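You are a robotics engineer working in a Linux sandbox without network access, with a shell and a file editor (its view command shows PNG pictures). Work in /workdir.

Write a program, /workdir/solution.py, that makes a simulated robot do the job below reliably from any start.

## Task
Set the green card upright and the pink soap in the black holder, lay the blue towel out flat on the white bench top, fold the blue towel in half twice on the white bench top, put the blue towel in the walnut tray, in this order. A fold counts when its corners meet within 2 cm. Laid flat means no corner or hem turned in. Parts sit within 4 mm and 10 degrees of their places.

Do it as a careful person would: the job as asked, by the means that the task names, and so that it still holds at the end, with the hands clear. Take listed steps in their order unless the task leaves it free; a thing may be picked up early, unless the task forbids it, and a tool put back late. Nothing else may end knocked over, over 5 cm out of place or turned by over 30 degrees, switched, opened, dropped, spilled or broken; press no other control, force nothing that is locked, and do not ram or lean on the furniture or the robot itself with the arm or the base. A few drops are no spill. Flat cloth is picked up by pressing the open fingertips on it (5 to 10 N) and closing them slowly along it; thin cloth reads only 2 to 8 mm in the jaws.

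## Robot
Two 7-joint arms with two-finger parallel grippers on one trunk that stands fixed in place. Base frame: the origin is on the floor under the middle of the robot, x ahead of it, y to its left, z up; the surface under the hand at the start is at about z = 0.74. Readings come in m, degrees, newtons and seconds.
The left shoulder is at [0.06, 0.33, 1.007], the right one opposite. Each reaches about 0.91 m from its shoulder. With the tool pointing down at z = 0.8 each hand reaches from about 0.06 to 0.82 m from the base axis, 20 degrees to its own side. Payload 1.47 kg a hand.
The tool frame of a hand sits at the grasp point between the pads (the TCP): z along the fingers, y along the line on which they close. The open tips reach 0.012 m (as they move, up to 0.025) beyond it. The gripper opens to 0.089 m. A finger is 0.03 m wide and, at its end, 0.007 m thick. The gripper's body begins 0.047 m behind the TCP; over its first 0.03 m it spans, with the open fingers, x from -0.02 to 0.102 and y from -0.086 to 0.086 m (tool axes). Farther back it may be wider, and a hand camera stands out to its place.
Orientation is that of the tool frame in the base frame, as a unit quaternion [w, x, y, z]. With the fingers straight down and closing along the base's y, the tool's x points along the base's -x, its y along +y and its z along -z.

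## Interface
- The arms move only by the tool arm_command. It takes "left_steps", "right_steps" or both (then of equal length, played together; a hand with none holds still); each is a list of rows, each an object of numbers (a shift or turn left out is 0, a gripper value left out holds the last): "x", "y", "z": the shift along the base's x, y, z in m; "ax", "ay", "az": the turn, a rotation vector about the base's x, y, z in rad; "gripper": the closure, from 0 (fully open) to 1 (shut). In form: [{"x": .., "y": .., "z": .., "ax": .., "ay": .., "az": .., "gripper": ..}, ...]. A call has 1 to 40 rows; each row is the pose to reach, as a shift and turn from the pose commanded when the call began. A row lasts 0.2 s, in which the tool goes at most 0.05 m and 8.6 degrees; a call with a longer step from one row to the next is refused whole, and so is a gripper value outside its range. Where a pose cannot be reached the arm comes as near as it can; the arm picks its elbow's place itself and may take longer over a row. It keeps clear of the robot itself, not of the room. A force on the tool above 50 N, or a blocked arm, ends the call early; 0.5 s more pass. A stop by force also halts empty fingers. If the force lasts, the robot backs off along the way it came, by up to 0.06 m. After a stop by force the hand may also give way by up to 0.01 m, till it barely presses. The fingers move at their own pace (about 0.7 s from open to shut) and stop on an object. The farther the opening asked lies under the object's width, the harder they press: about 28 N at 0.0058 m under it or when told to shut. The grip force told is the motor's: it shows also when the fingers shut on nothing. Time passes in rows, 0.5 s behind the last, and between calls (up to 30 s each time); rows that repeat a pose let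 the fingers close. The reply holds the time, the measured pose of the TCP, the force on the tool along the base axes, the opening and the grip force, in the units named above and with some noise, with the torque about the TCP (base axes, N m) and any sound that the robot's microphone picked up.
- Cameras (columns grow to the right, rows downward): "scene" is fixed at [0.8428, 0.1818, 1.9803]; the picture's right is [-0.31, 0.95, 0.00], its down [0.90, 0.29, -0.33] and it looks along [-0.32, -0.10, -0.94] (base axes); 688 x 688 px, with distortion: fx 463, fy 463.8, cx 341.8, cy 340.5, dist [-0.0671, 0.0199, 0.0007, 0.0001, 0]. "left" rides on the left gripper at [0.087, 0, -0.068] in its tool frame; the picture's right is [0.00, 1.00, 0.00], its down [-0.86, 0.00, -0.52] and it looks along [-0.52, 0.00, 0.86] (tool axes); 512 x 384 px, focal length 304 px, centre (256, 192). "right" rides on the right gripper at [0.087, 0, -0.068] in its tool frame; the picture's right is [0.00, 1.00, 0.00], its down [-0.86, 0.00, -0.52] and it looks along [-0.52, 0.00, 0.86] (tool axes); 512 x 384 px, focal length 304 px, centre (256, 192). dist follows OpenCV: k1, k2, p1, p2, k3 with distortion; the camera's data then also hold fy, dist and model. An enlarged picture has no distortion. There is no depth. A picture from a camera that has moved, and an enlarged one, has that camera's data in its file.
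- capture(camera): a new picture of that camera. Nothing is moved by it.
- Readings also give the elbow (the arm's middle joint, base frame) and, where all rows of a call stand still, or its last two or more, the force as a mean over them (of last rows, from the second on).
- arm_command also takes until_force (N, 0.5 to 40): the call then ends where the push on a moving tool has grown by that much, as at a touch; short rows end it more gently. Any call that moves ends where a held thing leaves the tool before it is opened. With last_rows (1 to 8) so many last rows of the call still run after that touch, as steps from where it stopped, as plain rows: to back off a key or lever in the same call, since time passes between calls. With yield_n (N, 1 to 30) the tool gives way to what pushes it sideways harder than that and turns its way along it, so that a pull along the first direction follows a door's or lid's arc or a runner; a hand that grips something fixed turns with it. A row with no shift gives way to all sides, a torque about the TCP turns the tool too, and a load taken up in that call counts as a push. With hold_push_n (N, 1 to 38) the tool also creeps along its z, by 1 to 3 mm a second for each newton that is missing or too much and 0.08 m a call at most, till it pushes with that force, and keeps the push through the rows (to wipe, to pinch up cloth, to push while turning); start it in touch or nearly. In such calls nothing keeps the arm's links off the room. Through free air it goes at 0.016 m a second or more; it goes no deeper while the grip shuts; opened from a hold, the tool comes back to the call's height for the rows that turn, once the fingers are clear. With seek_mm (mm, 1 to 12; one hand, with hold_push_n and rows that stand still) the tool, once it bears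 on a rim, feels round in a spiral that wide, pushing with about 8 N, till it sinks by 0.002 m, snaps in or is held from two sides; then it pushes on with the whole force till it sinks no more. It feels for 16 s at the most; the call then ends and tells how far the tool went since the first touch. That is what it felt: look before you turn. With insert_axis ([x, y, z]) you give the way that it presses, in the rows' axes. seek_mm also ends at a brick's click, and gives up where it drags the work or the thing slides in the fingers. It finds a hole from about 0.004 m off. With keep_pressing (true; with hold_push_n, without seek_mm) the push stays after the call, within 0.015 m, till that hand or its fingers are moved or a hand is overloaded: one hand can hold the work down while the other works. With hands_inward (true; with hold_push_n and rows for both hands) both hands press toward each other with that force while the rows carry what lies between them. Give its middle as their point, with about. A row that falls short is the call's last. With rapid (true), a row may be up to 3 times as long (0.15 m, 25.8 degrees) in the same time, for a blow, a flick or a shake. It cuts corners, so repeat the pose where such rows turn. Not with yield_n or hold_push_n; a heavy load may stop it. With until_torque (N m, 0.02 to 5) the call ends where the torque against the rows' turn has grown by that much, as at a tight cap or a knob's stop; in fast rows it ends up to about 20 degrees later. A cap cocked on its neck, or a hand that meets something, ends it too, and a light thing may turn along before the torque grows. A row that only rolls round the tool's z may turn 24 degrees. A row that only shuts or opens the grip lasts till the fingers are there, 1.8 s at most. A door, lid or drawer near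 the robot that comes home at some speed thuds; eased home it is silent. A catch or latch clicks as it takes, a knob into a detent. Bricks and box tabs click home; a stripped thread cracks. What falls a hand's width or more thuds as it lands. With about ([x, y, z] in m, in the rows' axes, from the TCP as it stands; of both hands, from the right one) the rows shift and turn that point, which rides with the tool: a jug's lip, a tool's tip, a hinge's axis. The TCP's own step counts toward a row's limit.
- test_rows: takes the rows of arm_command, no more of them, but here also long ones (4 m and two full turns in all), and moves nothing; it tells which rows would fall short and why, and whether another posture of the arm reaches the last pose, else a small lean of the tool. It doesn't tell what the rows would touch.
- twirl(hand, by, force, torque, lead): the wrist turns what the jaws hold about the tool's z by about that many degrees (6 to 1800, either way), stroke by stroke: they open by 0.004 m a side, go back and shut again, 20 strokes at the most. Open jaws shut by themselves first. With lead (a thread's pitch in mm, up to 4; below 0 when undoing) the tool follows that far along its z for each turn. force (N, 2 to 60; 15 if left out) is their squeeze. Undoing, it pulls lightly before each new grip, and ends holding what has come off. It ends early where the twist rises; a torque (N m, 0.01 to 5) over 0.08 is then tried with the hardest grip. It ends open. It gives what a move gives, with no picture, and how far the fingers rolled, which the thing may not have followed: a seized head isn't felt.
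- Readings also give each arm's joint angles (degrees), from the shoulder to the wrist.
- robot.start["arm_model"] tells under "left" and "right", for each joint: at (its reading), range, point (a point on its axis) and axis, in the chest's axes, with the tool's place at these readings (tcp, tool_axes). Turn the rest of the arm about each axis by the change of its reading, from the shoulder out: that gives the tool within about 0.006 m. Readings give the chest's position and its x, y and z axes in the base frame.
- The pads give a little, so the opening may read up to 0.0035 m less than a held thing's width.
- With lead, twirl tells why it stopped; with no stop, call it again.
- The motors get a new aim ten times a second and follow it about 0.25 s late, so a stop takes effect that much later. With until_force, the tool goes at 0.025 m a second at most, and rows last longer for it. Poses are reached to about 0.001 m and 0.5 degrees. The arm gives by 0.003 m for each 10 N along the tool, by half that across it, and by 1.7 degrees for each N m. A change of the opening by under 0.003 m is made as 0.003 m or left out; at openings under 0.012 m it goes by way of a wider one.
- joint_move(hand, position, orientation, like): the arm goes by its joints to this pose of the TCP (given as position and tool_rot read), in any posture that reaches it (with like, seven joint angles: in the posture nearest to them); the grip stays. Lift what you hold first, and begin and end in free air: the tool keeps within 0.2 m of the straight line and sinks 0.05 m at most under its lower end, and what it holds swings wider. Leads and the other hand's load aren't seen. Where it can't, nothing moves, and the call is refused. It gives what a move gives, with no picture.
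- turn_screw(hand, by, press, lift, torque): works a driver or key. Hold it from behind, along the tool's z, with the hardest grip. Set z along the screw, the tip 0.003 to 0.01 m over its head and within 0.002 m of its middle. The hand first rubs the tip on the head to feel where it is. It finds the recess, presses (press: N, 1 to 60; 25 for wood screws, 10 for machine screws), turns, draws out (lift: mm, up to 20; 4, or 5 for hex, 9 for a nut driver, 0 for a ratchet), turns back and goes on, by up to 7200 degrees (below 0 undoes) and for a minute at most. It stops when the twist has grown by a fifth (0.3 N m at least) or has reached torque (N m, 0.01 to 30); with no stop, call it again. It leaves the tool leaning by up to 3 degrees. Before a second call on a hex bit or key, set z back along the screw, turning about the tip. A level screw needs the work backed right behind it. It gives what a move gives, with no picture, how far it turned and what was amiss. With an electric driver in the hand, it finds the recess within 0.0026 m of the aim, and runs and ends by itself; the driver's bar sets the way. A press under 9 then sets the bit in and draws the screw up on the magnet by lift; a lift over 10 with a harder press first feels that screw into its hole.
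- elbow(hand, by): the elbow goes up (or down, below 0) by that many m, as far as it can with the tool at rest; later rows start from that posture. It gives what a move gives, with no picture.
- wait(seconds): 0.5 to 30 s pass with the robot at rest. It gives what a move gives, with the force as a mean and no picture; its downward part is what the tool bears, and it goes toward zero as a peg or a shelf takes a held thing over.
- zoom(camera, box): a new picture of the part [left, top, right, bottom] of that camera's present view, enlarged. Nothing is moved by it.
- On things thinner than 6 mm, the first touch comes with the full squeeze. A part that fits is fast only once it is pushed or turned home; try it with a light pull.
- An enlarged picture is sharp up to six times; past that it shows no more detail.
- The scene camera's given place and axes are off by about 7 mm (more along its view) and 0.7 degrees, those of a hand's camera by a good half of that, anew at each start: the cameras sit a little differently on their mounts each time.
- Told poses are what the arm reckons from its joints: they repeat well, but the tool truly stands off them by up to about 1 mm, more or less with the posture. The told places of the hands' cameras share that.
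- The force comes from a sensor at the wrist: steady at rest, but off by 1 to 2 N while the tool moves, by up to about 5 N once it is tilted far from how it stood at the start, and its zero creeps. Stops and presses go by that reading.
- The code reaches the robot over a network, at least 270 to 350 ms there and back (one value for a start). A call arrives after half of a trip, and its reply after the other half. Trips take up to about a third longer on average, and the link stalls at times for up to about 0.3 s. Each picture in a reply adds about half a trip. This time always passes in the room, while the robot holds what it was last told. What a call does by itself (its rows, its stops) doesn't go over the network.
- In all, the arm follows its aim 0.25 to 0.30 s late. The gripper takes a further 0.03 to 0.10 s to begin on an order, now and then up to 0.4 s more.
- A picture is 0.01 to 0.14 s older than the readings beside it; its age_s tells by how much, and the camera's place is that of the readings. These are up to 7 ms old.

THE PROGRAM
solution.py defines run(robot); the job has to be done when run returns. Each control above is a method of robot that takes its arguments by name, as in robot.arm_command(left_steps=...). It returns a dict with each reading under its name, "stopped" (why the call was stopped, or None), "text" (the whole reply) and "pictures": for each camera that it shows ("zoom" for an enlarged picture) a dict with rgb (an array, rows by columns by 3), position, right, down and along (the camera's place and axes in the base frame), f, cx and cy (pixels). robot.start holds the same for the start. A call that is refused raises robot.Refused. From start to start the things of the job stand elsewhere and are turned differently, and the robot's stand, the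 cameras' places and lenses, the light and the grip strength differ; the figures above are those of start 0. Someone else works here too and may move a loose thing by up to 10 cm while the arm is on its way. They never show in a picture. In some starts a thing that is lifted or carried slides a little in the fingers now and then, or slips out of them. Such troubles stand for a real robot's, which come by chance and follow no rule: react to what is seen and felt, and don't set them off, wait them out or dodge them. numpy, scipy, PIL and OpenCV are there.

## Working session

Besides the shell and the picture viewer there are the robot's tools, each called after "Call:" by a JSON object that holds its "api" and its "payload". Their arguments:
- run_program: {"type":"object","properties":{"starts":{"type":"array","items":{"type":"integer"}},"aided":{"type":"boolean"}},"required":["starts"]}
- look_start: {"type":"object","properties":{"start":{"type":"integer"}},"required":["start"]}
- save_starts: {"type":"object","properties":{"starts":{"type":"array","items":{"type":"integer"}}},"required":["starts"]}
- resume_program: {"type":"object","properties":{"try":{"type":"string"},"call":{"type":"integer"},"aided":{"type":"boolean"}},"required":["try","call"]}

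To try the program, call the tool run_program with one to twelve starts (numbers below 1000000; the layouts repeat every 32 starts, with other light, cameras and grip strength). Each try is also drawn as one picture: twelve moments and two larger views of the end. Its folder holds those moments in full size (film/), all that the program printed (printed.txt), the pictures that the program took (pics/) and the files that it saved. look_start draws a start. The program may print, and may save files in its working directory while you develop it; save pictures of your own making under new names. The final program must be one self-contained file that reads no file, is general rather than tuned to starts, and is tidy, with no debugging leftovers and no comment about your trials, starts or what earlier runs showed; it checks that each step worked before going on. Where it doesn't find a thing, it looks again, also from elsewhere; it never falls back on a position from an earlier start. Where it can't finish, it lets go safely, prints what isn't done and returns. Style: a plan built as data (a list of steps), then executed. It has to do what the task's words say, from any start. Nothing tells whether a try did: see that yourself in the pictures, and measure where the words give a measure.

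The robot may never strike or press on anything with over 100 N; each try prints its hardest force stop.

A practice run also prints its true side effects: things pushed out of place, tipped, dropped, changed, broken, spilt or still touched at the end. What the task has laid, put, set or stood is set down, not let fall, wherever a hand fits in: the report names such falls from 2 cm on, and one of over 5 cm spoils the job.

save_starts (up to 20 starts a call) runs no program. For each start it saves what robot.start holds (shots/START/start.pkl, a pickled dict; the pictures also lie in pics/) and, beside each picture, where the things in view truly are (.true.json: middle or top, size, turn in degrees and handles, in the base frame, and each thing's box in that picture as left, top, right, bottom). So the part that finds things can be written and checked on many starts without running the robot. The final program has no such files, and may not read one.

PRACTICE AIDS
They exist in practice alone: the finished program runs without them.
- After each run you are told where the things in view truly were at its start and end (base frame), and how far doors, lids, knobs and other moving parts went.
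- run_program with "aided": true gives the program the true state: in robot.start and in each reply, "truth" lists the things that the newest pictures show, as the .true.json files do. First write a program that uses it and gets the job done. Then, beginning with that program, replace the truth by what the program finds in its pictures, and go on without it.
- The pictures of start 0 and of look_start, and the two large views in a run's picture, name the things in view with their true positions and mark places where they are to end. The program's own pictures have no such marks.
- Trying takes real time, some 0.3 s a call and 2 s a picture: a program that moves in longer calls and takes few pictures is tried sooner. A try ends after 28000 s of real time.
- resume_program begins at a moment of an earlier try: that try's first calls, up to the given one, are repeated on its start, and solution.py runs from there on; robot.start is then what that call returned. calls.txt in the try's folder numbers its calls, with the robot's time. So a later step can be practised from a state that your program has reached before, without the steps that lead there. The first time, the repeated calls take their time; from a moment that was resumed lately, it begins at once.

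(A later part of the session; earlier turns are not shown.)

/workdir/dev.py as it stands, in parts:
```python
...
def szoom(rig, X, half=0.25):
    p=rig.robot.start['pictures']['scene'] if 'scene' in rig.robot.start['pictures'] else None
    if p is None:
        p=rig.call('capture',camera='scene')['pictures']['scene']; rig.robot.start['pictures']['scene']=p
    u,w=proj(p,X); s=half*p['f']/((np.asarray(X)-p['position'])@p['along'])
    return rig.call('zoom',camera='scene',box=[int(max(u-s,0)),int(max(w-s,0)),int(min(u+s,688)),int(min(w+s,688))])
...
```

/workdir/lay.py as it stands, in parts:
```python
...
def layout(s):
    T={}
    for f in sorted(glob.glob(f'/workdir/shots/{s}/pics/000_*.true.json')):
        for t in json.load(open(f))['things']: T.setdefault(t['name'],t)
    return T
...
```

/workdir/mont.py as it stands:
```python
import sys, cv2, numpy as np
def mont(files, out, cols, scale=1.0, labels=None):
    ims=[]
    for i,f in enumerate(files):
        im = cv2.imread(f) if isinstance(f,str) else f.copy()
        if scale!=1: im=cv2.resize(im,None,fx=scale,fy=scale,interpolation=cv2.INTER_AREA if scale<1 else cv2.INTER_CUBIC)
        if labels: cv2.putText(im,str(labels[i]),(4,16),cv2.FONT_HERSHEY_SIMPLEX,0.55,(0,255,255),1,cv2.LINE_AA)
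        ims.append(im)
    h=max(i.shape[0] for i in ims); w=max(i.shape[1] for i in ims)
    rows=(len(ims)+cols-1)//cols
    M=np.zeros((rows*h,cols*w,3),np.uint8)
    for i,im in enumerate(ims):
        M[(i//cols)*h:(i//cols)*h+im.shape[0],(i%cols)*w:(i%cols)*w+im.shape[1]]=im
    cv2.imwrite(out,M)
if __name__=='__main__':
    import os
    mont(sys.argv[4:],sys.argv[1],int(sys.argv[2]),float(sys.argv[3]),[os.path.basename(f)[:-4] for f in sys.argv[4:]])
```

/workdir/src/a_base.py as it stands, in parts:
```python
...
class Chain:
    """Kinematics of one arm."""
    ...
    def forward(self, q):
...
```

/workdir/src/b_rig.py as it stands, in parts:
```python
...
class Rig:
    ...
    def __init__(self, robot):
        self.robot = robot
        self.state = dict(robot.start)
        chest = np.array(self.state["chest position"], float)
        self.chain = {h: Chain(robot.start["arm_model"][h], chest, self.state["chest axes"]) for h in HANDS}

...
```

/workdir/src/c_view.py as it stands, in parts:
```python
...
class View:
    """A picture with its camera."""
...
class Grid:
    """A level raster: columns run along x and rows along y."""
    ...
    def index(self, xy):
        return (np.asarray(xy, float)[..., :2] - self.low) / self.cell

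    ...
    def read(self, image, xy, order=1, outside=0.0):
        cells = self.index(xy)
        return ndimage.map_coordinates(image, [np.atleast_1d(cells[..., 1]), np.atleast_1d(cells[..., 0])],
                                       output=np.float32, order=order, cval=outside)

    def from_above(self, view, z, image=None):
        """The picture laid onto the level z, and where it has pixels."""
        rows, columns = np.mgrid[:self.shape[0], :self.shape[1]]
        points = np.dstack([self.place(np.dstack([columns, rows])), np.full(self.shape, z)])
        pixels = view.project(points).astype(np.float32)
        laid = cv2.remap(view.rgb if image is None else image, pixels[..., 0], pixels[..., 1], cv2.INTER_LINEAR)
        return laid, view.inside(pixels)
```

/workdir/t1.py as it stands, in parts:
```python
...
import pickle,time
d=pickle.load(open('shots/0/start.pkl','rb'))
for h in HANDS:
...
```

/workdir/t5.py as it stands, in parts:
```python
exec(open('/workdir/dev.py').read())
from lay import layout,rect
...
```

Call:
{"api": "run_program", "payload": {"starts": [32,33,34,37,40,41,55,57,58,61,62,56], "aided": true}}

```text
start 32: the program ran to its end; ended at 10 s after 5 calls; force stops 0; side effects: none; picture: runs/042_start32/film.png
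truly, at the start (base frame, m): black holder middle [0.545, 0.366, 0.755], turned 51.0 degrees; green card middle [0.683, 0.277, 0.783], turned -99.0 degrees; pink soap middle [0.591, 0.164, 0.749], turned -106.0 degrees; blue towel middle [0.577, -0.051, 0.759], its own corners [[0.514, -0.07, 0.743], [0.627, -0.151, 0.743], [0.671, 0.107, 0.744], [0.453, -0.066, 0.753]], 33% lying open; white bench top top [0.729, -0.1, 0.74], turned -90.0 degrees; tray top [0.62, -0.424, 0.745], turned -72.0 degrees; cream card middle [0.724, 0.27, 0.783], turned -99.0 degrees; oak card rack middle [0.724, 0.27, 0.751], turned -99.0 degrees; red card middle [0.766, 0.264, 0.783], turned -99.0 degrees; walnut tray middle [0.62, -0.424, 0.752], turned -72.0 degrees
truly, at the end (base frame, m): black holder middle [0.545, 0.366, 0.755], turned 51.0 degrees; green card middle [0.683, 0.277, 0.783], turned -99.0 degrees; pink soap middle [0.591, 0.164, 0.749], turned -106.0 degrees; blue towel middle [0.577, -0.051, 0.759], its own corners [[0.514, -0.07, 0.743], [0.627, -0.151, 0.743], [0.671, 0.107, 0.744], [0.453, -0.066, 0.753]], 33% lying open; white bench top top [0.729, -0.1, 0.74], turned -90.0 degrees; tray top [0.62, -0.424, 0.745], turned -72.0 degrees; walnut tray middle [0.62, -0.424, 0.752], turned -72.0 degrees

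start 33: the program ran to its end; ended at 10 s after 5 calls; force stops 0; side effects: none; picture: runs/042_start33/film.png
truly, at the start (base frame, m): black holder middle [0.336, 0.272, 0.755], turned 38.0 degrees; green card middle [0.522, 0.369, 0.783], turned -124.0 degrees; pink soap middle [0.322, 0.44, 0.749], turned 140.0 degrees; blue towel middle [0.432, 0.089, 0.759], its own corners [[0.373, 0.058, 0.743], [0.498, 0.003, 0.743], [0.502, 0.258, 0.743], [0.304, 0.058, 0.758]], 32% lying open; white bench top top [0.579, 0.05, 0.74], turned -90.0 degrees; tray top [0.486, -0.335, 0.745], turned -113.0 degrees; cream card middle [0.556, 0.346, 0.783], turned -124.0 degrees; red card middle [0.591, 0.322, 0.783], turned -124.0 degrees; oak card rack middle [0.556, 0.346, 0.751], turned -124.0 degrees; box of nitrile gloves middle [0.829, 0.59, 0.773], turned -86.0 degrees
truly, at the end (base frame, m): black holder middle [0.336, 0.272, 0.755], turned 38.0 degrees; green card middle [0.522, 0.369, 0.783], turned -124.0 degrees; pink soap middle [0.322, 0.44, 0.749], turned 140.0 degrees; blue towel middle [0.432, 0.089, 0.759], its own corners [[0.373, 0.058, 0.743], [0.498, 0.003, 0.743], [0.502, 0.258, 0.743], [0.304, 0.058, 0.758]], 32% lying open; white bench top top [0.579, 0.05, 0.74], turned -90.0 degrees; tray top [0.486, -0.335, 0.745], turned -113.0 degrees; walnut tray middle [0.486, -0.335, 0.752], turned -113.0 degrees; cream card middle [0.556, 0.346, 0.783], turned -124.0 degrees; oak card rack middle [0.556, 0.346, 0.751], turned -124.0 degrees; red card middle [0.591, 0.322, 0.783], turned -124.0 degrees

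start 34: the program ran to its end; ended at 10 s after 5 calls; force stops 0; side effects: none; picture: runs/042_start34/film.png
truly, at the start (base frame, m): black holder middle [0.267, 0.375, 0.755], turned 178.0 degrees; green card middle [0.566, 0.242, 0.783], turned -87.0 degrees; pink soap middle [0.379, 0.397, 0.749], turned -124.0 degrees; blue towel middle [0.366, 0.051, 0.763], its own corners [[0.279, -0.007, 0.743], [0.441, -0.019, 0.743], [0.366, 0.184, 0.743], [0.297, -0.022, 0.766]], 27% lying open; white bench top top [0.529, 0.0, 0.74], turned -90.0 degrees; tray top [0.427, -0.377, 0.745], turned -92.0 degrees; cream card middle [0.608, 0.244, 0.783], turned -87.0 degrees; red card middle [0.65, 0.246, 0.783], turned -87.0 degrees; oak card rack middle [0.608, 0.244, 0.751], turned -87.0 degrees
truly, at the end (base frame, m): black holder middle [0.267, 0.375, 0.755], turned 178.0 degrees; green card middle [0.566, 0.242, 0.783], turned -87.0 degrees; pink soap middle [0.379, 0.397, 0.749], turned -124.0 degrees; blue towel middle [0.366, 0.051, 0.763], its own corners [[0.279, -0.007, 0.743], [0.441, -0.019, 0.743], [0.366, 0.184, 0.743], [0.297, -0.022, 0.766]], 27% lying open; white bench top top [0.529, 0.0, 0.74], turned -90.0 degrees; tray top [0.427, -0.377, 0.745], turned -92.0 degrees; walnut tray middle [0.427, -0.377, 0.752], turned -92.0 degrees

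start 37: the program ran to its end; ended at 10 s after 5 calls; force stops 0; side effects: none; picture: runs/042_start37/film.png
truly, at the start (base frame, m): black holder middle [0.378, 0.298, 0.755], turned 55.0 degrees; green card middle [0.507, 0.414, 0.783], turned -103.0 degrees; pink soap middle [0.405, 0.423, 0.749], turned -99.0 degrees; blue towel middle [0.479, 0.01, 0.759], its own corners [[0.418, -0.01, 0.743], [0.527, -0.092, 0.743], [0.576, 0.16, 0.744], [0.36, 0.003, 0.758]], 32% lying open; white bench top top [0.629, 0.0, 0.74], turned -90.0 degrees; tray top [0.528, -0.333, 0.745], turned -70.0 degrees; cream card middle [0.548, 0.405, 0.783], turned -103.0 degrees; red card middle [0.589, 0.395, 0.783], turned -103.0 degrees; oak card rack middle [0.548, 0.405, 0.751], turned -103.0 degrees; walnut tray middle [0.528, -0.333, 0.752], turned -70.0 degrees
truly, at the end (base frame, m): black holder middle [0.378, 0.298, 0.755], turned 55.0 degrees; green card middle [0.507, 0.414, 0.783], turned -103.0 degrees; pink soap middle [0.405, 0.423, 0.749], turned -99.0 degrees; blue towel middle [0.479, 0.01, 0.759], its own corners [[0.418, -0.01, 0.743], [0.527, -0.092, 0.743], [0.576, 0.16, 0.744], [0.36, 0.003, 0.758]], 32% lying open; white bench top top [0.629, 0.0, 0.74], turned -90.0 degrees; tray top [0.528, -0.333, 0.745], turned -70.0 degrees; cream card middle [0.548, 0.405, 0.783], turned -103.0 degrees; oak card rack middle [0.548, 0.405, 0.751], turned -103.0 degrees; red card middle [0.589, 0.395, 0.783], turned -103.0 degrees; walnut tray middle [0.528, -0.333, 0.752], turned -70.0 degrees

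start 40: the program ran to its end; ended at 9 s after 5 calls; force stops 0; side effects: none; picture: runs/042_start40/film.png
truly, at the start (base frame, m): black holder middle [0.326, 0.091, 0.755], turned -164.0 degrees; green card middle [0.62, 0.163, 0.783], turned -112.0 degrees; pink soap middle [0.343, 0.241, 0.749], turned -42.0 degrees; blue towel middle [0.399, -0.127, 0.76], its own corners [[0.321, -0.125, 0.744], [0.418, -0.237, 0.743], [0.548, -0.019, 0.743], [0.27, -0.084, 0.75]], 33% lying open; white bench top top [0.579, -0.15, 0.74], turned -90.0 degrees; tray top [0.468, -0.366, 0.745], turned -74.0 degrees; walnut tray middle [0.468, -0.366, 0.752], turned -74.0 degrees; cream card middle [0.659, 0.148, 0.783], turned -112.0 degrees; oak card rack middle [0.659, 0.148, 0.751], turned -112.0 degrees; red card middle [0.698, 0.132, 0.783], turned -112.0 degrees
truly, at the end (base frame, m): black holder middle [0.326, 0.091, 0.755], turned -164.0 degrees; green card middle [0.62, 0.163, 0.783], turned -112.0 degrees; pink soap middle [0.343, 0.241, 0.749], turned -42.0 degrees; blue towel middle [0.399, -0.127, 0.76], its own corners [[0.321, -0.125, 0.744], [0.418, -0.237, 0.743], [0.548, -0.019, 0.743], [0.27, -0.084, 0.75]], 33% lying open; white bench top top [0.579, -0.15, 0.74], turned -90.0 degrees; tray top [0.468, -0.366, 0.745], turned -74.0 degrees; walnut tray middle [0.468, -0.366, 0.752], turned -74.0 degrees

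start 41: the program ran to its end; ended at 10 s after 5 calls; force stops 0; side effects: none; picture: runs/042_start41/film.png
truly, at the start (base frame, m): black holder middle [0.455, 0.616, 0.755], turned -88.0 degrees; green card middle [0.721, 0.648, 0.783], turned -125.0 degrees; pink soap middle [0.482, 0.729, 0.749], turned -147.0 degrees; blue towel middle [0.595, 0.305, 0.762], its own corners [[0.529, 0.284, 0.743], [0.642, 0.208, 0.743], [0.679, 0.441, 0.743], [0.498, 0.257, 0.777]], 27% lying open; white bench top top [0.679, 0.3, 0.74], turned -90.0 degrees; tray top [0.526, -0.005, 0.745], turned -98.0 degrees; walnut tray middle [0.526, -0.005, 0.752], turned -98.0 degrees
truly, at the end (base frame, m): black holder middle [0.455, 0.616, 0.755], turned -88.0 degrees; green card middle [0.721, 0.648, 0.783], turned -125.0 degrees; pink soap middle [0.482, 0.729, 0.749], turned -147.0 degrees; blue towel middle [0.595, 0.305, 0.762], its own corners [[0.529, 0.284, 0.743], [0.642, 0.208, 0.743], [0.679, 0.441, 0.743], [0.498, 0.257, 0.777]], 27% lying open; white bench top top [0.679, 0.3, 0.74], turned -90.0 degrees; tray top [0.526, -0.005, 0.745], turned -98.0 degrees

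start 55: the program ran to its end; ended at 9 s after 5 calls; force stops 0; side effects: none; picture: runs/042_start55/film.png
truly, at the start (base frame, m): black holder middle [0.476, 0.195, 0.755], turned 91.0 degrees; green card middle [0.741, 0.34, 0.783], turned -118.0 degrees; pink soap middle [0.645, 0.25, 0.749], turned 80.0 degrees; blue towel middle [0.544, 0.013, 0.759], its own corners [[0.487, -0.016, 0.743], [0.609, -0.079, 0.743], [0.618, 0.184, 0.743], [0.417, -0.016, 0.747]], 33% lying open; white bench top top [0.729, 0.0, 0.74], turned -90.0 degrees; tray top [0.611, -0.344, 0.745], turned -95.0 degrees; walnut tray middle [0.611, -0.344, 0.752], turned -95.0 degrees
truly, at the end (base frame, m): black holder middle [0.476, 0.195, 0.755], turned 91.0 degrees; green card middle [0.741, 0.34, 0.783], turned -118.0 degrees; pink soap middle [0.645, 0.25, 0.749], turned 80.0 degrees; blue towel middle [0.544, 0.013, 0.759], its own corners [[0.487, -0.016, 0.743], [0.609, -0.079, 0.743], [0.618, 0.184, 0.743], [0.417, -0.016, 0.747]], 33% lying open; white bench top top [0.729, 0.0, 0.74], turned -90.0 degrees; tray top [0.611, -0.344, 0.745], turned -95.0 degrees

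start 57: the program ran to its end; ended at 9 s after 5 calls; force stops 0; side effects: none; picture: runs/042_start57/film.png
truly, at the start (base frame, m): black holder middle [0.454, 0.364, 0.755], turned 7.0 degrees; green card middle [0.608, 0.286, 0.783], turned -75.0 degrees; pink soap middle [0.418, 0.2, 0.749], turned -164.0 degrees; blue towel middle [0.457, 0.03, 0.761], its own corners [[0.387, 0.034, 0.743], [0.47, -0.077, 0.743], [0.591, 0.126, 0.743], [0.344, 0.035, 0.766]], 28% lying open; white bench top top [0.629, 0.0, 0.74], turned -90.0 degrees; tray top [0.563, -0.332, 0.745], turned -75.0 degrees; cream card middle [0.648, 0.297, 0.783], turned -75.0 degrees; oak card rack middle [0.649, 0.297, 0.751], turned -75.0 degrees; red card middle [0.689, 0.309, 0.783], turned -75.0 degrees; walnut tray middle [0.563, -0.332, 0.752], turned -75.0 degrees
truly, at the end (base frame, m): black holder middle [0.454, 0.364, 0.755], turned 7.0 degrees; green card middle [0.608, 0.286, 0.783], turned -75.0 degrees; pink soap middle [0.418, 0.2, 0.749], turned -164.0 degrees; blue towel middle [0.457, 0.03, 0.761], its own corners [[0.387, 0.034, 0.743], [0.47, -0.077, 0.743], [0.591, 0.126, 0.743], [0.344, 0.035, 0.766]], 28% lying open; white bench top top [0.629, 0.0, 0.74], turned -90.0 degrees; tray top [0.563, -0.332, 0.745], turned -75.0 degrees; walnut tray middle [0.563, -0.332, 0.752], turned -75.0 degrees

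start 58: the program ran to its end; ended at 10 s after 5 calls; force stops 0; side effects: none; picture: runs/042_start58/film.png
truly, at the start (base frame, m): black holder middle [0.272, 0.344, 0.755], turned -125.0 degrees; green card middle [0.482, 0.345, 0.783], turned -84.0 degrees; pink soap middle [0.355, 0.216, 0.749], turned 73.0 degrees; blue towel middle [0.373, 0.06, 0.76], its own corners [[0.299, 0.037, 0.743], [0.429, -0.033, 0.743], [0.457, 0.213, 0.743], [0.255, 0.036, 0.776]], 29% lying open; white bench top top [0.529, 0.0, 0.74], turned -90.0 degrees; tray top [0.425, -0.247, 0.745], turned -89.0 degrees; cream card middle [0.524, 0.349, 0.783], turned -84.0 degrees; red card middle [0.566, 0.354, 0.783], turned -84.0 degrees; oak card rack middle [0.524, 0.349, 0.751], turned -84.0 degrees; walnut tray middle [0.425, -0.247, 0.752], turned -89.0 degrees
truly, at the end (base frame, m): black holder middle [0.272, 0.344, 0.755], turned -125.0 degrees; green card middle [0.482, 0.345, 0.783], turned -84.0 degrees; pink soap middle [0.355, 0.216, 0.749], turned 73.0 degrees; blue towel middle [0.373, 0.06, 0.76], its own corners [[0.299, 0.037, 0.743], [0.429, -0.033, 0.743], [0.457, 0.213, 0.743], [0.255, 0.036, 0.776]], 29% lying open; white bench top top [0.529, 0.0, 0.74], turned -90.0 degrees; tray top [0.425, -0.247, 0.745], turned -89.0 degrees; cream card middle [0.524, 0.349, 0.783], turned -84.0 degrees; oak card rack middle [0.524, 0.349, 0.751], turned -84.0 degrees; red card middle [0.566, 0.354, 0.783], turned -84.0 degrees; walnut tray middle [0.425, -0.247, 0.752], turned -89.0 degrees

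start 61: the program ran to its end; ended at 7 s after 5 calls; force stops 1, the hardest at 50 N; side effects: none; picture: runs/042_start61/film.png
truly, at the start (base frame, m): black holder middle [0.453, -0.002, 0.755], turned 137.0 degrees; green card middle [0.67, -0.126, 0.783], turned -56.0 degrees; pink soap middle [0.69, 0.018, 0.749], turned 166.0 degrees; blue towel middle [0.596, -0.31, 0.762], its own corners [[0.519, -0.314, 0.743], [0.633, -0.405, 0.743], [0.697, -0.177, 0.743], [0.48, -0.308, 0.79]], 27% lying open; white bench top top [0.729, -0.4, 0.74], turned -90.0 degrees; tray top [0.561, -0.777, 0.745], turned -85.0 degrees; walnut tray middle [0.561, -0.777, 0.752], turned -85.0 degrees
truly, at the end (base frame, m): black holder middle [0.453, -0.002, 0.755], turned 137.0 degrees; green card middle [0.67, -0.126, 0.783], turned -56.0 degrees; pink soap middle [0.69, 0.018, 0.749], turned 166.0 degrees; blue towel middle [0.596, -0.31, 0.762], its own corners [[0.519, -0.314, 0.743], [0.633, -0.405, 0.743], [0.697, -0.177, 0.743], [0.48, -0.308, 0.79]], 27% lying open; white bench top top [0.729, -0.4, 0.74], turned -90.0 degrees; tray top [0.561, -0.777, 0.745], turned -85.0 degrees

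start 62: the program ran to its end; ended at 9 s after 5 calls; force stops 0; side effects: none; picture: runs/042_start62/film.png
truly, at the start (base frame, m): black holder middle [0.601, 0.288, 0.755], turned 0.0 degrees; green card middle [0.702, 0.144, 0.783], turned -77.0 degrees; pink soap middle [0.624, 0.086, 0.749], turned 96.0 degrees; blue towel middle [0.632, -0.125, 0.76], its own corners [[0.55, -0.134, 0.743], [0.67, -0.222, 0.743], [0.744, 0.018, 0.744], [0.517, -0.14, 0.77]], 29% lying open; white bench top top [0.779, -0.15, 0.74], turned -90.0 degrees; tray top [0.691, -0.532, 0.745], turned -66.0 degrees; cream card middle [0.742, 0.154, 0.783], turned -77.0 degrees; walnut tray middle [0.691, -0.532, 0.752], turned -66.0 degrees; oak card rack middle [0.742, 0.154, 0.751], turned -77.0 degrees
truly, at the end (base frame, m): black holder middle [0.601, 0.288, 0.755], turned 0.0 degrees; green card middle [0.702, 0.144, 0.783], turned -77.0 degrees; pink soap middle [0.624, 0.086, 0.749], turned 96.0 degrees; blue towel middle [0.632, -0.125, 0.76], its own corners [[0.55, -0.134, 0.743], [0.67, -0.222, 0.743], [0.744, 0.018, 0.744], [0.517, -0.14, 0.77]], 29% lying open; white bench top top [0.779, -0.15, 0.74], turned -90.0 degrees; tray top [0.691, -0.532, 0.745], turned -66.0 degrees

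start 56: the program ran to its end; ended at 10 s after 5 calls; force stops 0; side effects: none; picture: runs/042_start56/film.png
truly, at the start (base frame, m): black holder middle [0.505, 0.269, 0.755], turned 174.0 degrees; green card middle [0.727, 0.242, 0.783], turned -117.0 degrees; pink soap middle [0.506, 0.405, 0.749], turned -17.0 degrees; blue towel middle [0.512, -0.02, 0.76], its own corners [[0.454, -0.028, 0.743], [0.549, -0.124, 0.743], [0.598, 0.132, 0.744], [0.386, -0.033, 0.766]], 29% lying open; white bench top top [0.679, -0.05, 0.74], turned -90.0 degrees; tray top [0.602, -0.275, 0.745], turned -81.0 degrees; cream card middle [0.765, 0.223, 0.783], turned -117.0 degrees; oak card rack middle [0.765, 0.223, 0.751], turned -117.0 degrees; red card middle [0.802, 0.203, 0.783], turned -117.0 degrees; walnut tray middle [0.602, -0.275, 0.752], turned -81.0 degrees
truly, at the end (base frame, m): black holder middle [0.505, 0.269, 0.755], turned 174.0 degrees; green card middle [0.727, 0.242, 0.783], turned -117.0 degrees; pink soap middle [0.506, 0.405, 0.749], turned -17.0 degrees; blue towel middle [0.512, -0.02, 0.76], its own corners [[0.454, -0.028, 0.743], [0.549, -0.124, 0.743], [0.598, 0.132, 0.744], [0.386, -0.033, 0.766]], 29% lying open; white bench top top [0.679, -0.05, 0.74], turned -90.0 degrees; tray top [0.602, -0.275, 0.745], turned -81.0 degrees
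```

```bash
cd /workdir && cat runs/042_start61/log.txt runs/042_start61/calls.txt; python3 - <<'E'
import pickle,numpy as np
for s in range(32):
    st=pickle.load(open(f'/workdir/shots/{s}/start.pkl','rb'))
    print(s,np.round(st['left_position'],2),np.round(st['left_joint angles']).astype(int),np.round(st['right_position'],2),np.round(st['right_joint angles']).astype(int))
E
```

```text
home left 1.9 [-51.8 -37.8  18.8 119.5  10.5  94.4 120.9] stopped (left hand): the force on the tool passed its limit at 50 N (the readings are from after the stop); the commanded pose is now the measured one
home right 5.9 [-40.3 -34.2   1.3 138.1   1.   76.   -1.4] None
1 1.9 s joint_move
2 5.9 s joint_move
3 6.2 s capture
4 6.7 s zoom
5 7.2 s zoom
0 [0.34 0.62 1.01] [-43 -15  -3 125  -1  70 134] [ 0.42 -0.19  1.05] [  82  -30  -48  120  -22   82 -139]
1 [0.25 0.68 1.09] [-93 -17  27 113   8  82 112] [ 0.46 -0.03  1.01] [  28    4    9  105   -1   71 -143]
2 [0.27 0.67 1.  ] [-85 -16  24 126   7  68 116] [ 0.46 -0.03  1.05] [  25    5   12   98   -1   77 -142]
3 [0.39 0.26 1.06] [  81  -48  -45  126  -32   92 -134] [ 0.46 -0.07  0.99] [  28    0    6  112    0   68 -147]
4 [0.31 0.65 1.  ] [-32 -15 -18 126  -5  69 132] [ 0.38 -0.09  1.06] [  45  -15   -7  117   -2   78 -141]
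5 [0.42 0.32 1.04] [  54  -32  -41  126  -21   80 -160] [ 0.45 -0.11  1.01] [  32   -6   -3  116    0   70 -150]
6 [0.43 0.48 1.03] [-47 -17  22 122   7  74 152] [0.46 0.08 1.  ] [  43   19    4   88   -1   74 -133]
7 [0.41 0.49 1.08] [-49 -19  20 116   6  82 150] [0.46 0.07 1.04] [  42   18    4   82   -1   80 -134]
8 [0.43 0.18 1.02] [  39  -16  -15  125   -4   71 -154] [ 0.36 -0.15  1.09] [  58  -26  -21  120   -9   85 -140]
9 [0.19 0.71 1.07] [-69 -15  -2 115  -1  80 109] [0.46 0.01 1.09] [  33   11    8   83   -2   86 -138]
10 [0.39 0.5  1.07] [-38 -22   8 121   3  80 150] [0.39 0.07 1.05] [  46    7    5   95   -1   78 -129]
11 [0.44 0.15 1.04] [  40  -12  -13  118   -3   74 -152] [ 0.41 -0.22  1.04] [  79  -35  -47  126  -25   81 -138]
12 [0.38 0.11 1.09] [  60  -20  -21  114   -7   84 -139] [ 0.48 -0.22  0.99] [  75  -13  -56  120  -11   68 -156]
13 [0.39 0.26 1.1 ] [  45  -31  -23  121  -12   88 -155] [ 0.38 -0.09  1.1 ] [  47  -14   -8  111   -2   84 -141]
14 [0.34 0.62 1.01] [-43 -15  -3 125  -1  70 134] [ 0.43 -0.17  1.07] [  84  -25  -49  116  -19   82 -139]
15 [0.41 0.22 1.05] [  83  -39  -48  123  -28   86 -136] [ 0.38 -0.08  1.08] [  46  -14   -8  112   -2   82 -141]
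16 [0.33 0.63 1.  ] [-19 -16 -26 126  -7  69 139] [ 0.44 -0.13  1.03] [  47   -9  -18  115   -3   73 -150]
17 [0.33 0.63 1.08] [-29 -16 -16 114  -4  81 136] [ 0.45 -0.11  1.  ] [  31   -6   -2  118    0   67 -151]
18 [0.43 0.41 1.07] [-53 -24  33 119  13  82 156] [ 0.46 -0.08  0.99] [  26   -2    6  115    0   67 -148]
19 [0.4  0.23 1.04] [  37  -25  -17  127   -7   77 -157] [ 0.43 -0.16  1.  ] [  83  -22  -52  124  -18   70 -141]
20 [0.47 0.26 1.01] [  85  -32  -62  121  -29   77 -146] [ 0.43 -0.18  1.03] [  82  -27  -50  123  -20   76 -139]
21 [0.35 0.39 1.1 ] [-60 -44  30 125  20  94 144] [0.49 0.01 1.08] [  26   15   14   80   -4   86 -140]
22 [0.55 0.34 1.02] [ 104  -43  -80  103  -42   87 -150] [ 0.44 -0.15  1.02] [  83  -19  -51  120  -16   73 -141]
23 [0.31 0.64 1.04] [-58 -15   7 121   2  74 128] [ 0.43 -0.16  1.  ] [  83  -21  -52  124  -18   70 -141]
24 [0.38 0.27 1.1 ] [  52  -35  -28  122  -16   90 -152] [ 0.44 -0.15  1.03] [  83  -20  -50  118  -15   75 -141]
25 [0.45 0.29 1.03] [  64  -27  -48  123  -20   77 -156] [ 0.46 -0.07  1.03] [  29   -1    4  107    0   74 -147]
26 [0.43 0.31 1.02] [  80  -46  -56  126  -37   85 -143] [ 0.46 -0.02  1.05] [  25    6   14   96   -2   78 -141]
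27 [0.4  0.53 1.07] [-30 -15  -1 115   0  80 150] [ 0.39 -0.25  1.1 ] [  76  -41  -41  119  -26   94 -139]
28 [0.31 0.49 1.  ] [-42 -36   8 143   5  73 143] [0.39 0.06 1.07] [  46    6    4   92    0   82 -130]
29 [0.34 0.42 1.18] [-42 -32  14 110   8 101 152] [ 0.35 -0.36  1.1 ] [-57 -45  31 126  22  94 148]
30 [0.45 0.66 1.04] [-27   8 -14  96   2  77 138] [ 0.44 -0.16  1.05] [  86  -23  -51  116  -18   79 -140]
31 [0.37 0.53 1.08] [-45 -23  10 121   4  82 144] [0.46 0.08 1.01] [  42   19    5   86   -2   75 -133]
```

View /workdir/runs/042_start61/film.png

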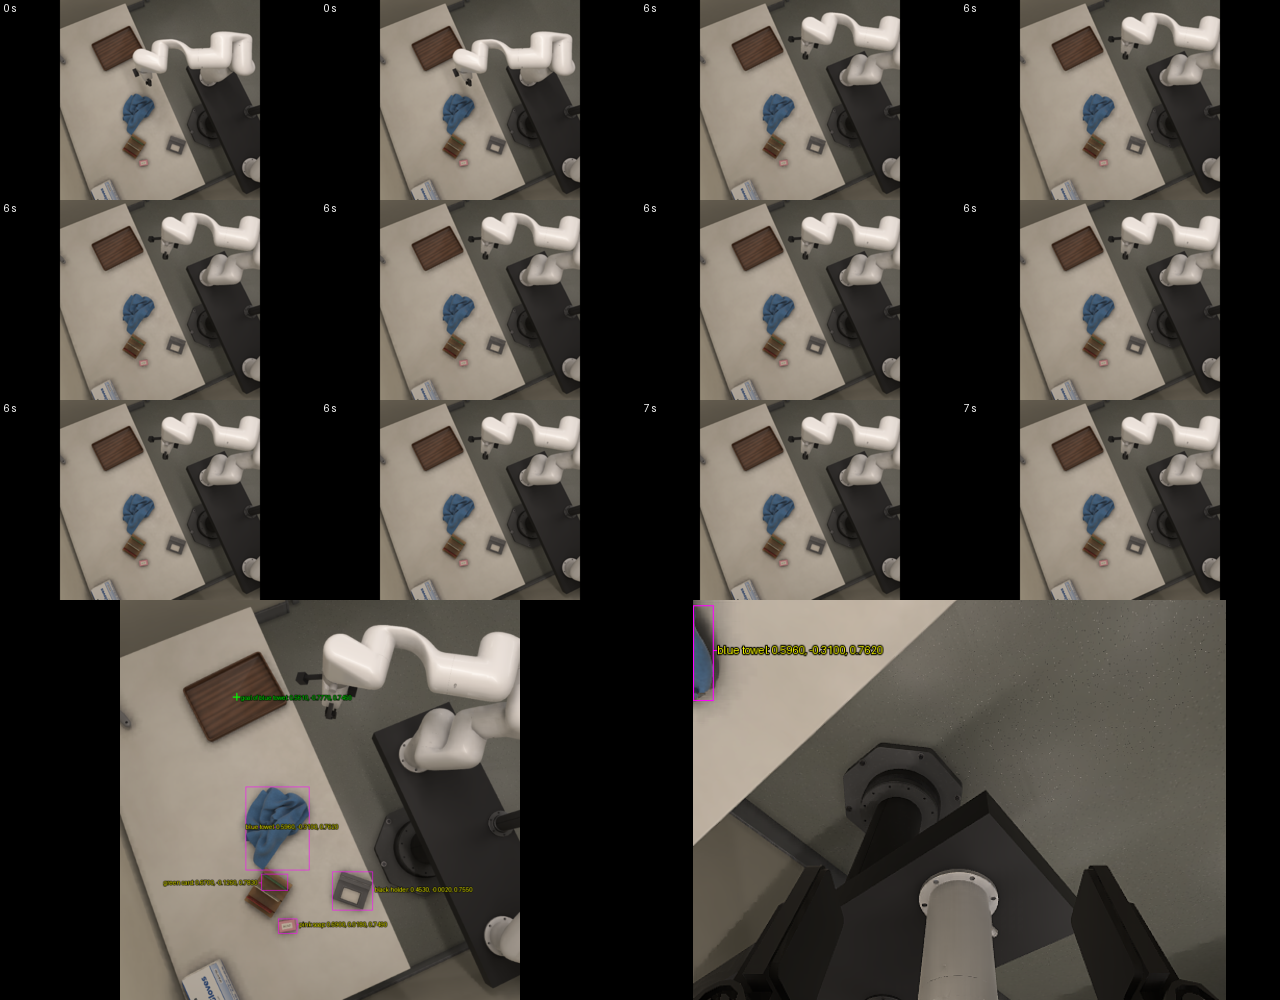

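```bash
cd /workdir && cat > t6.py <<'E'
exec(open('/workdir/dev.py').read())
import pickle
from mont import *
from lay import layout
ims=[]
for s in (0,1,9,29,8,12):
    st=pickle.load(open(f'shots/{s}/start.pkl','rb')); v=View(st['pictures']['scene']); b=layout(s)['white bench top']['top']
    g=Grid([-0.9,b[1]-1.6],[b[0]+0.9,b[1]+1.6],0.005); im,ok=g.from_above(v,0.0); im=np.ascontiguousarray(im[...,::-1])
    for d in (0.695,0.8,0.9,1.0,1.1):
        r=int(g.index([0,b[1]+d])[1]); cv2.line(im,(0,r),(30,r),(0,255,255),1)
    for d in (0.345,0.45,0.55,0.65):
        r=int(g.index([b[0]+d,0])[0]); cv2.line(im,(r,0),(r,30),(0,255,255),1)
    ims.append(im)
ims.append(pickle.load(open('shots/29/start.pkl','rb'))['pictures']['left']['rgb'][...,::-1])
ims.append(pickle.load(open('shots/0/start.pkl','rb'))['pictures']['left']['rgb'][...,::-1])
mont(ims,'v/a.png',4,0.8)
st=pickle.load(open(f'shots/29/start.pkl','rb')); c=Chain(st['arm_model']['left'],np.array(st['chest position']),st['chest axes'])
r=c.forward(np.radians([-51.8,-37.8,18.8,119.5,10.5,94.4,120.9])); print(r[0],r[1],r[2])
E
python3 t6.py
```

```text
[0.3327 0.4418 1.1406] [[-0.9163  0.4     0.0222]
 [ 0.4005  0.9156  0.0364]
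 [-0.0058  0.0423 -0.9991]] [[ 0.0598  0.33    1.0071]
 [ 0.0598  0.33    1.0071]
 [-0.0512  0.1889  1.2386]
 [-0.0136  0.2093  1.2691]
 [ 0.2654  0.3887  1.3842]
 [ 0.2654  0.3887  1.3842]
 [ 0.3294  0.4363  1.2902]]
```

View /workdir/v/a.png

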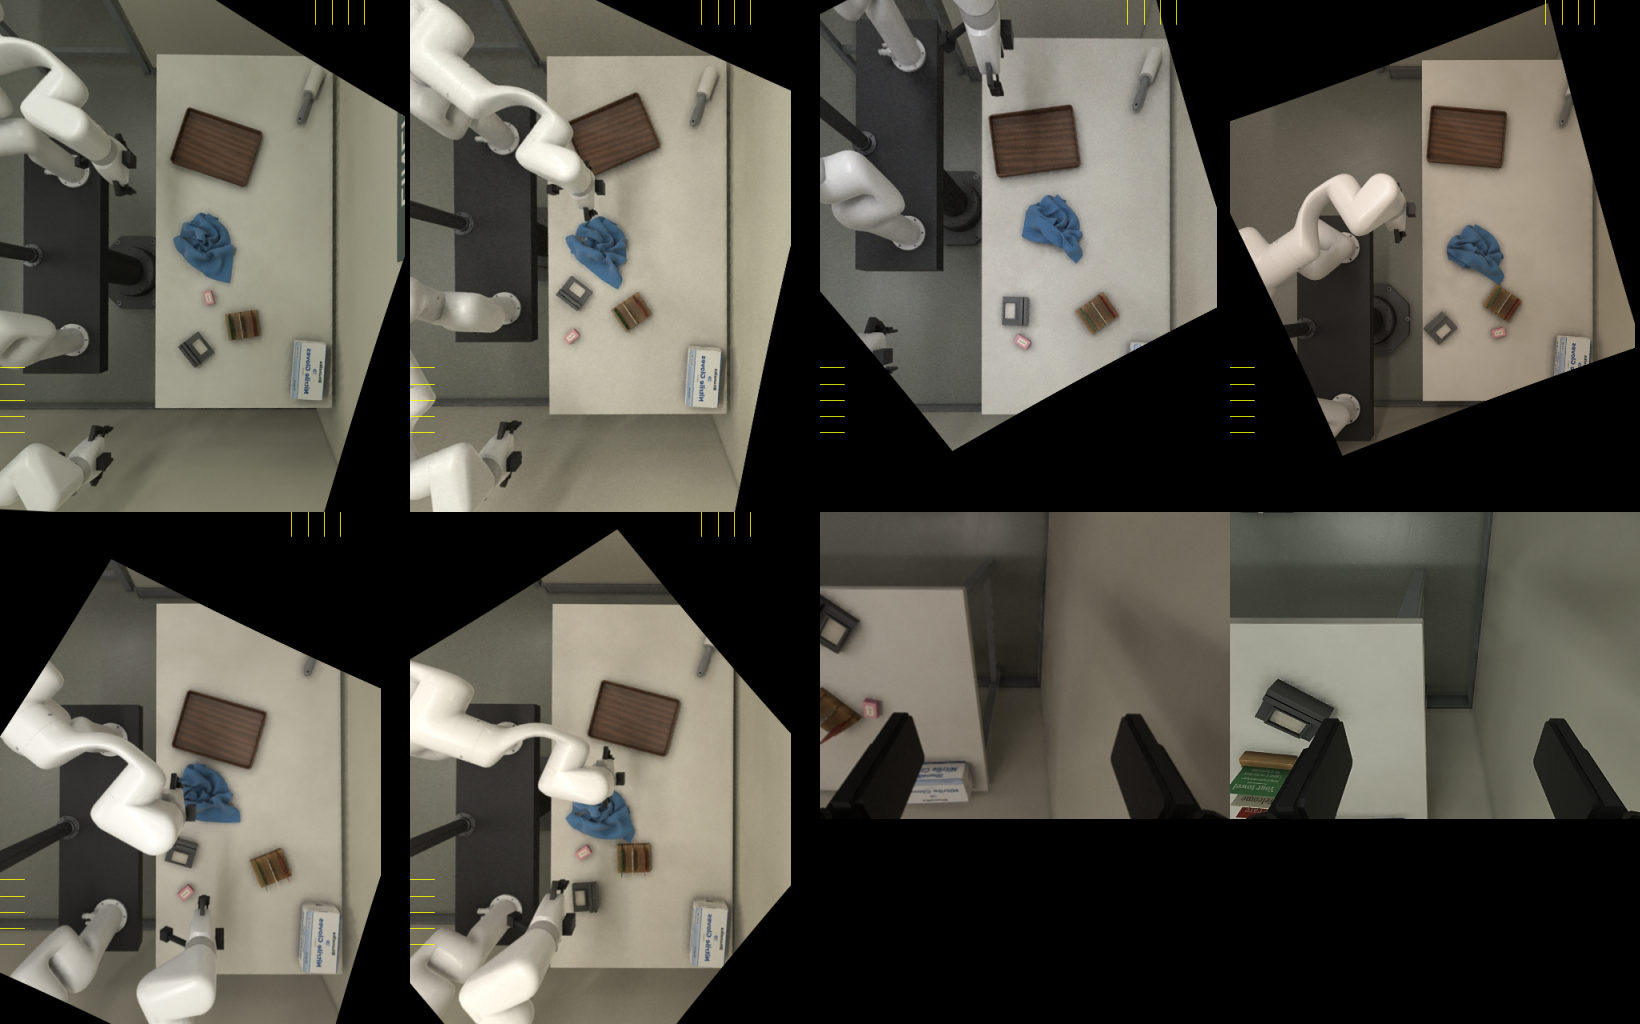

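```bash
cd /workdir && cat > t6.py <<'E'
exec(open('/workdir/dev.py').read())
import pickle
from mont import *
ims=[];lab=[]
for f in sorted(glob.glob('runs/042_*/views.pkl')):
    T,o=pickle.load(open(f,'rb')); v=View(o['zooms'][1]); c=(np.array(T['black holder']['centre'])+T['green card']['centre'])/2
    g=Grid(c[:2]-[.25,.2],c[:2]+[.25,.2],0.0012); im,ok=g.from_above(v,0.75); ims.append(im[...,::-1]); lab.append(f[14:16]+str(v.rgb.shape))
mont(ims,'v/a.png',4,1,lab)
E
python3 t6.py
```

```text
(no output)
```

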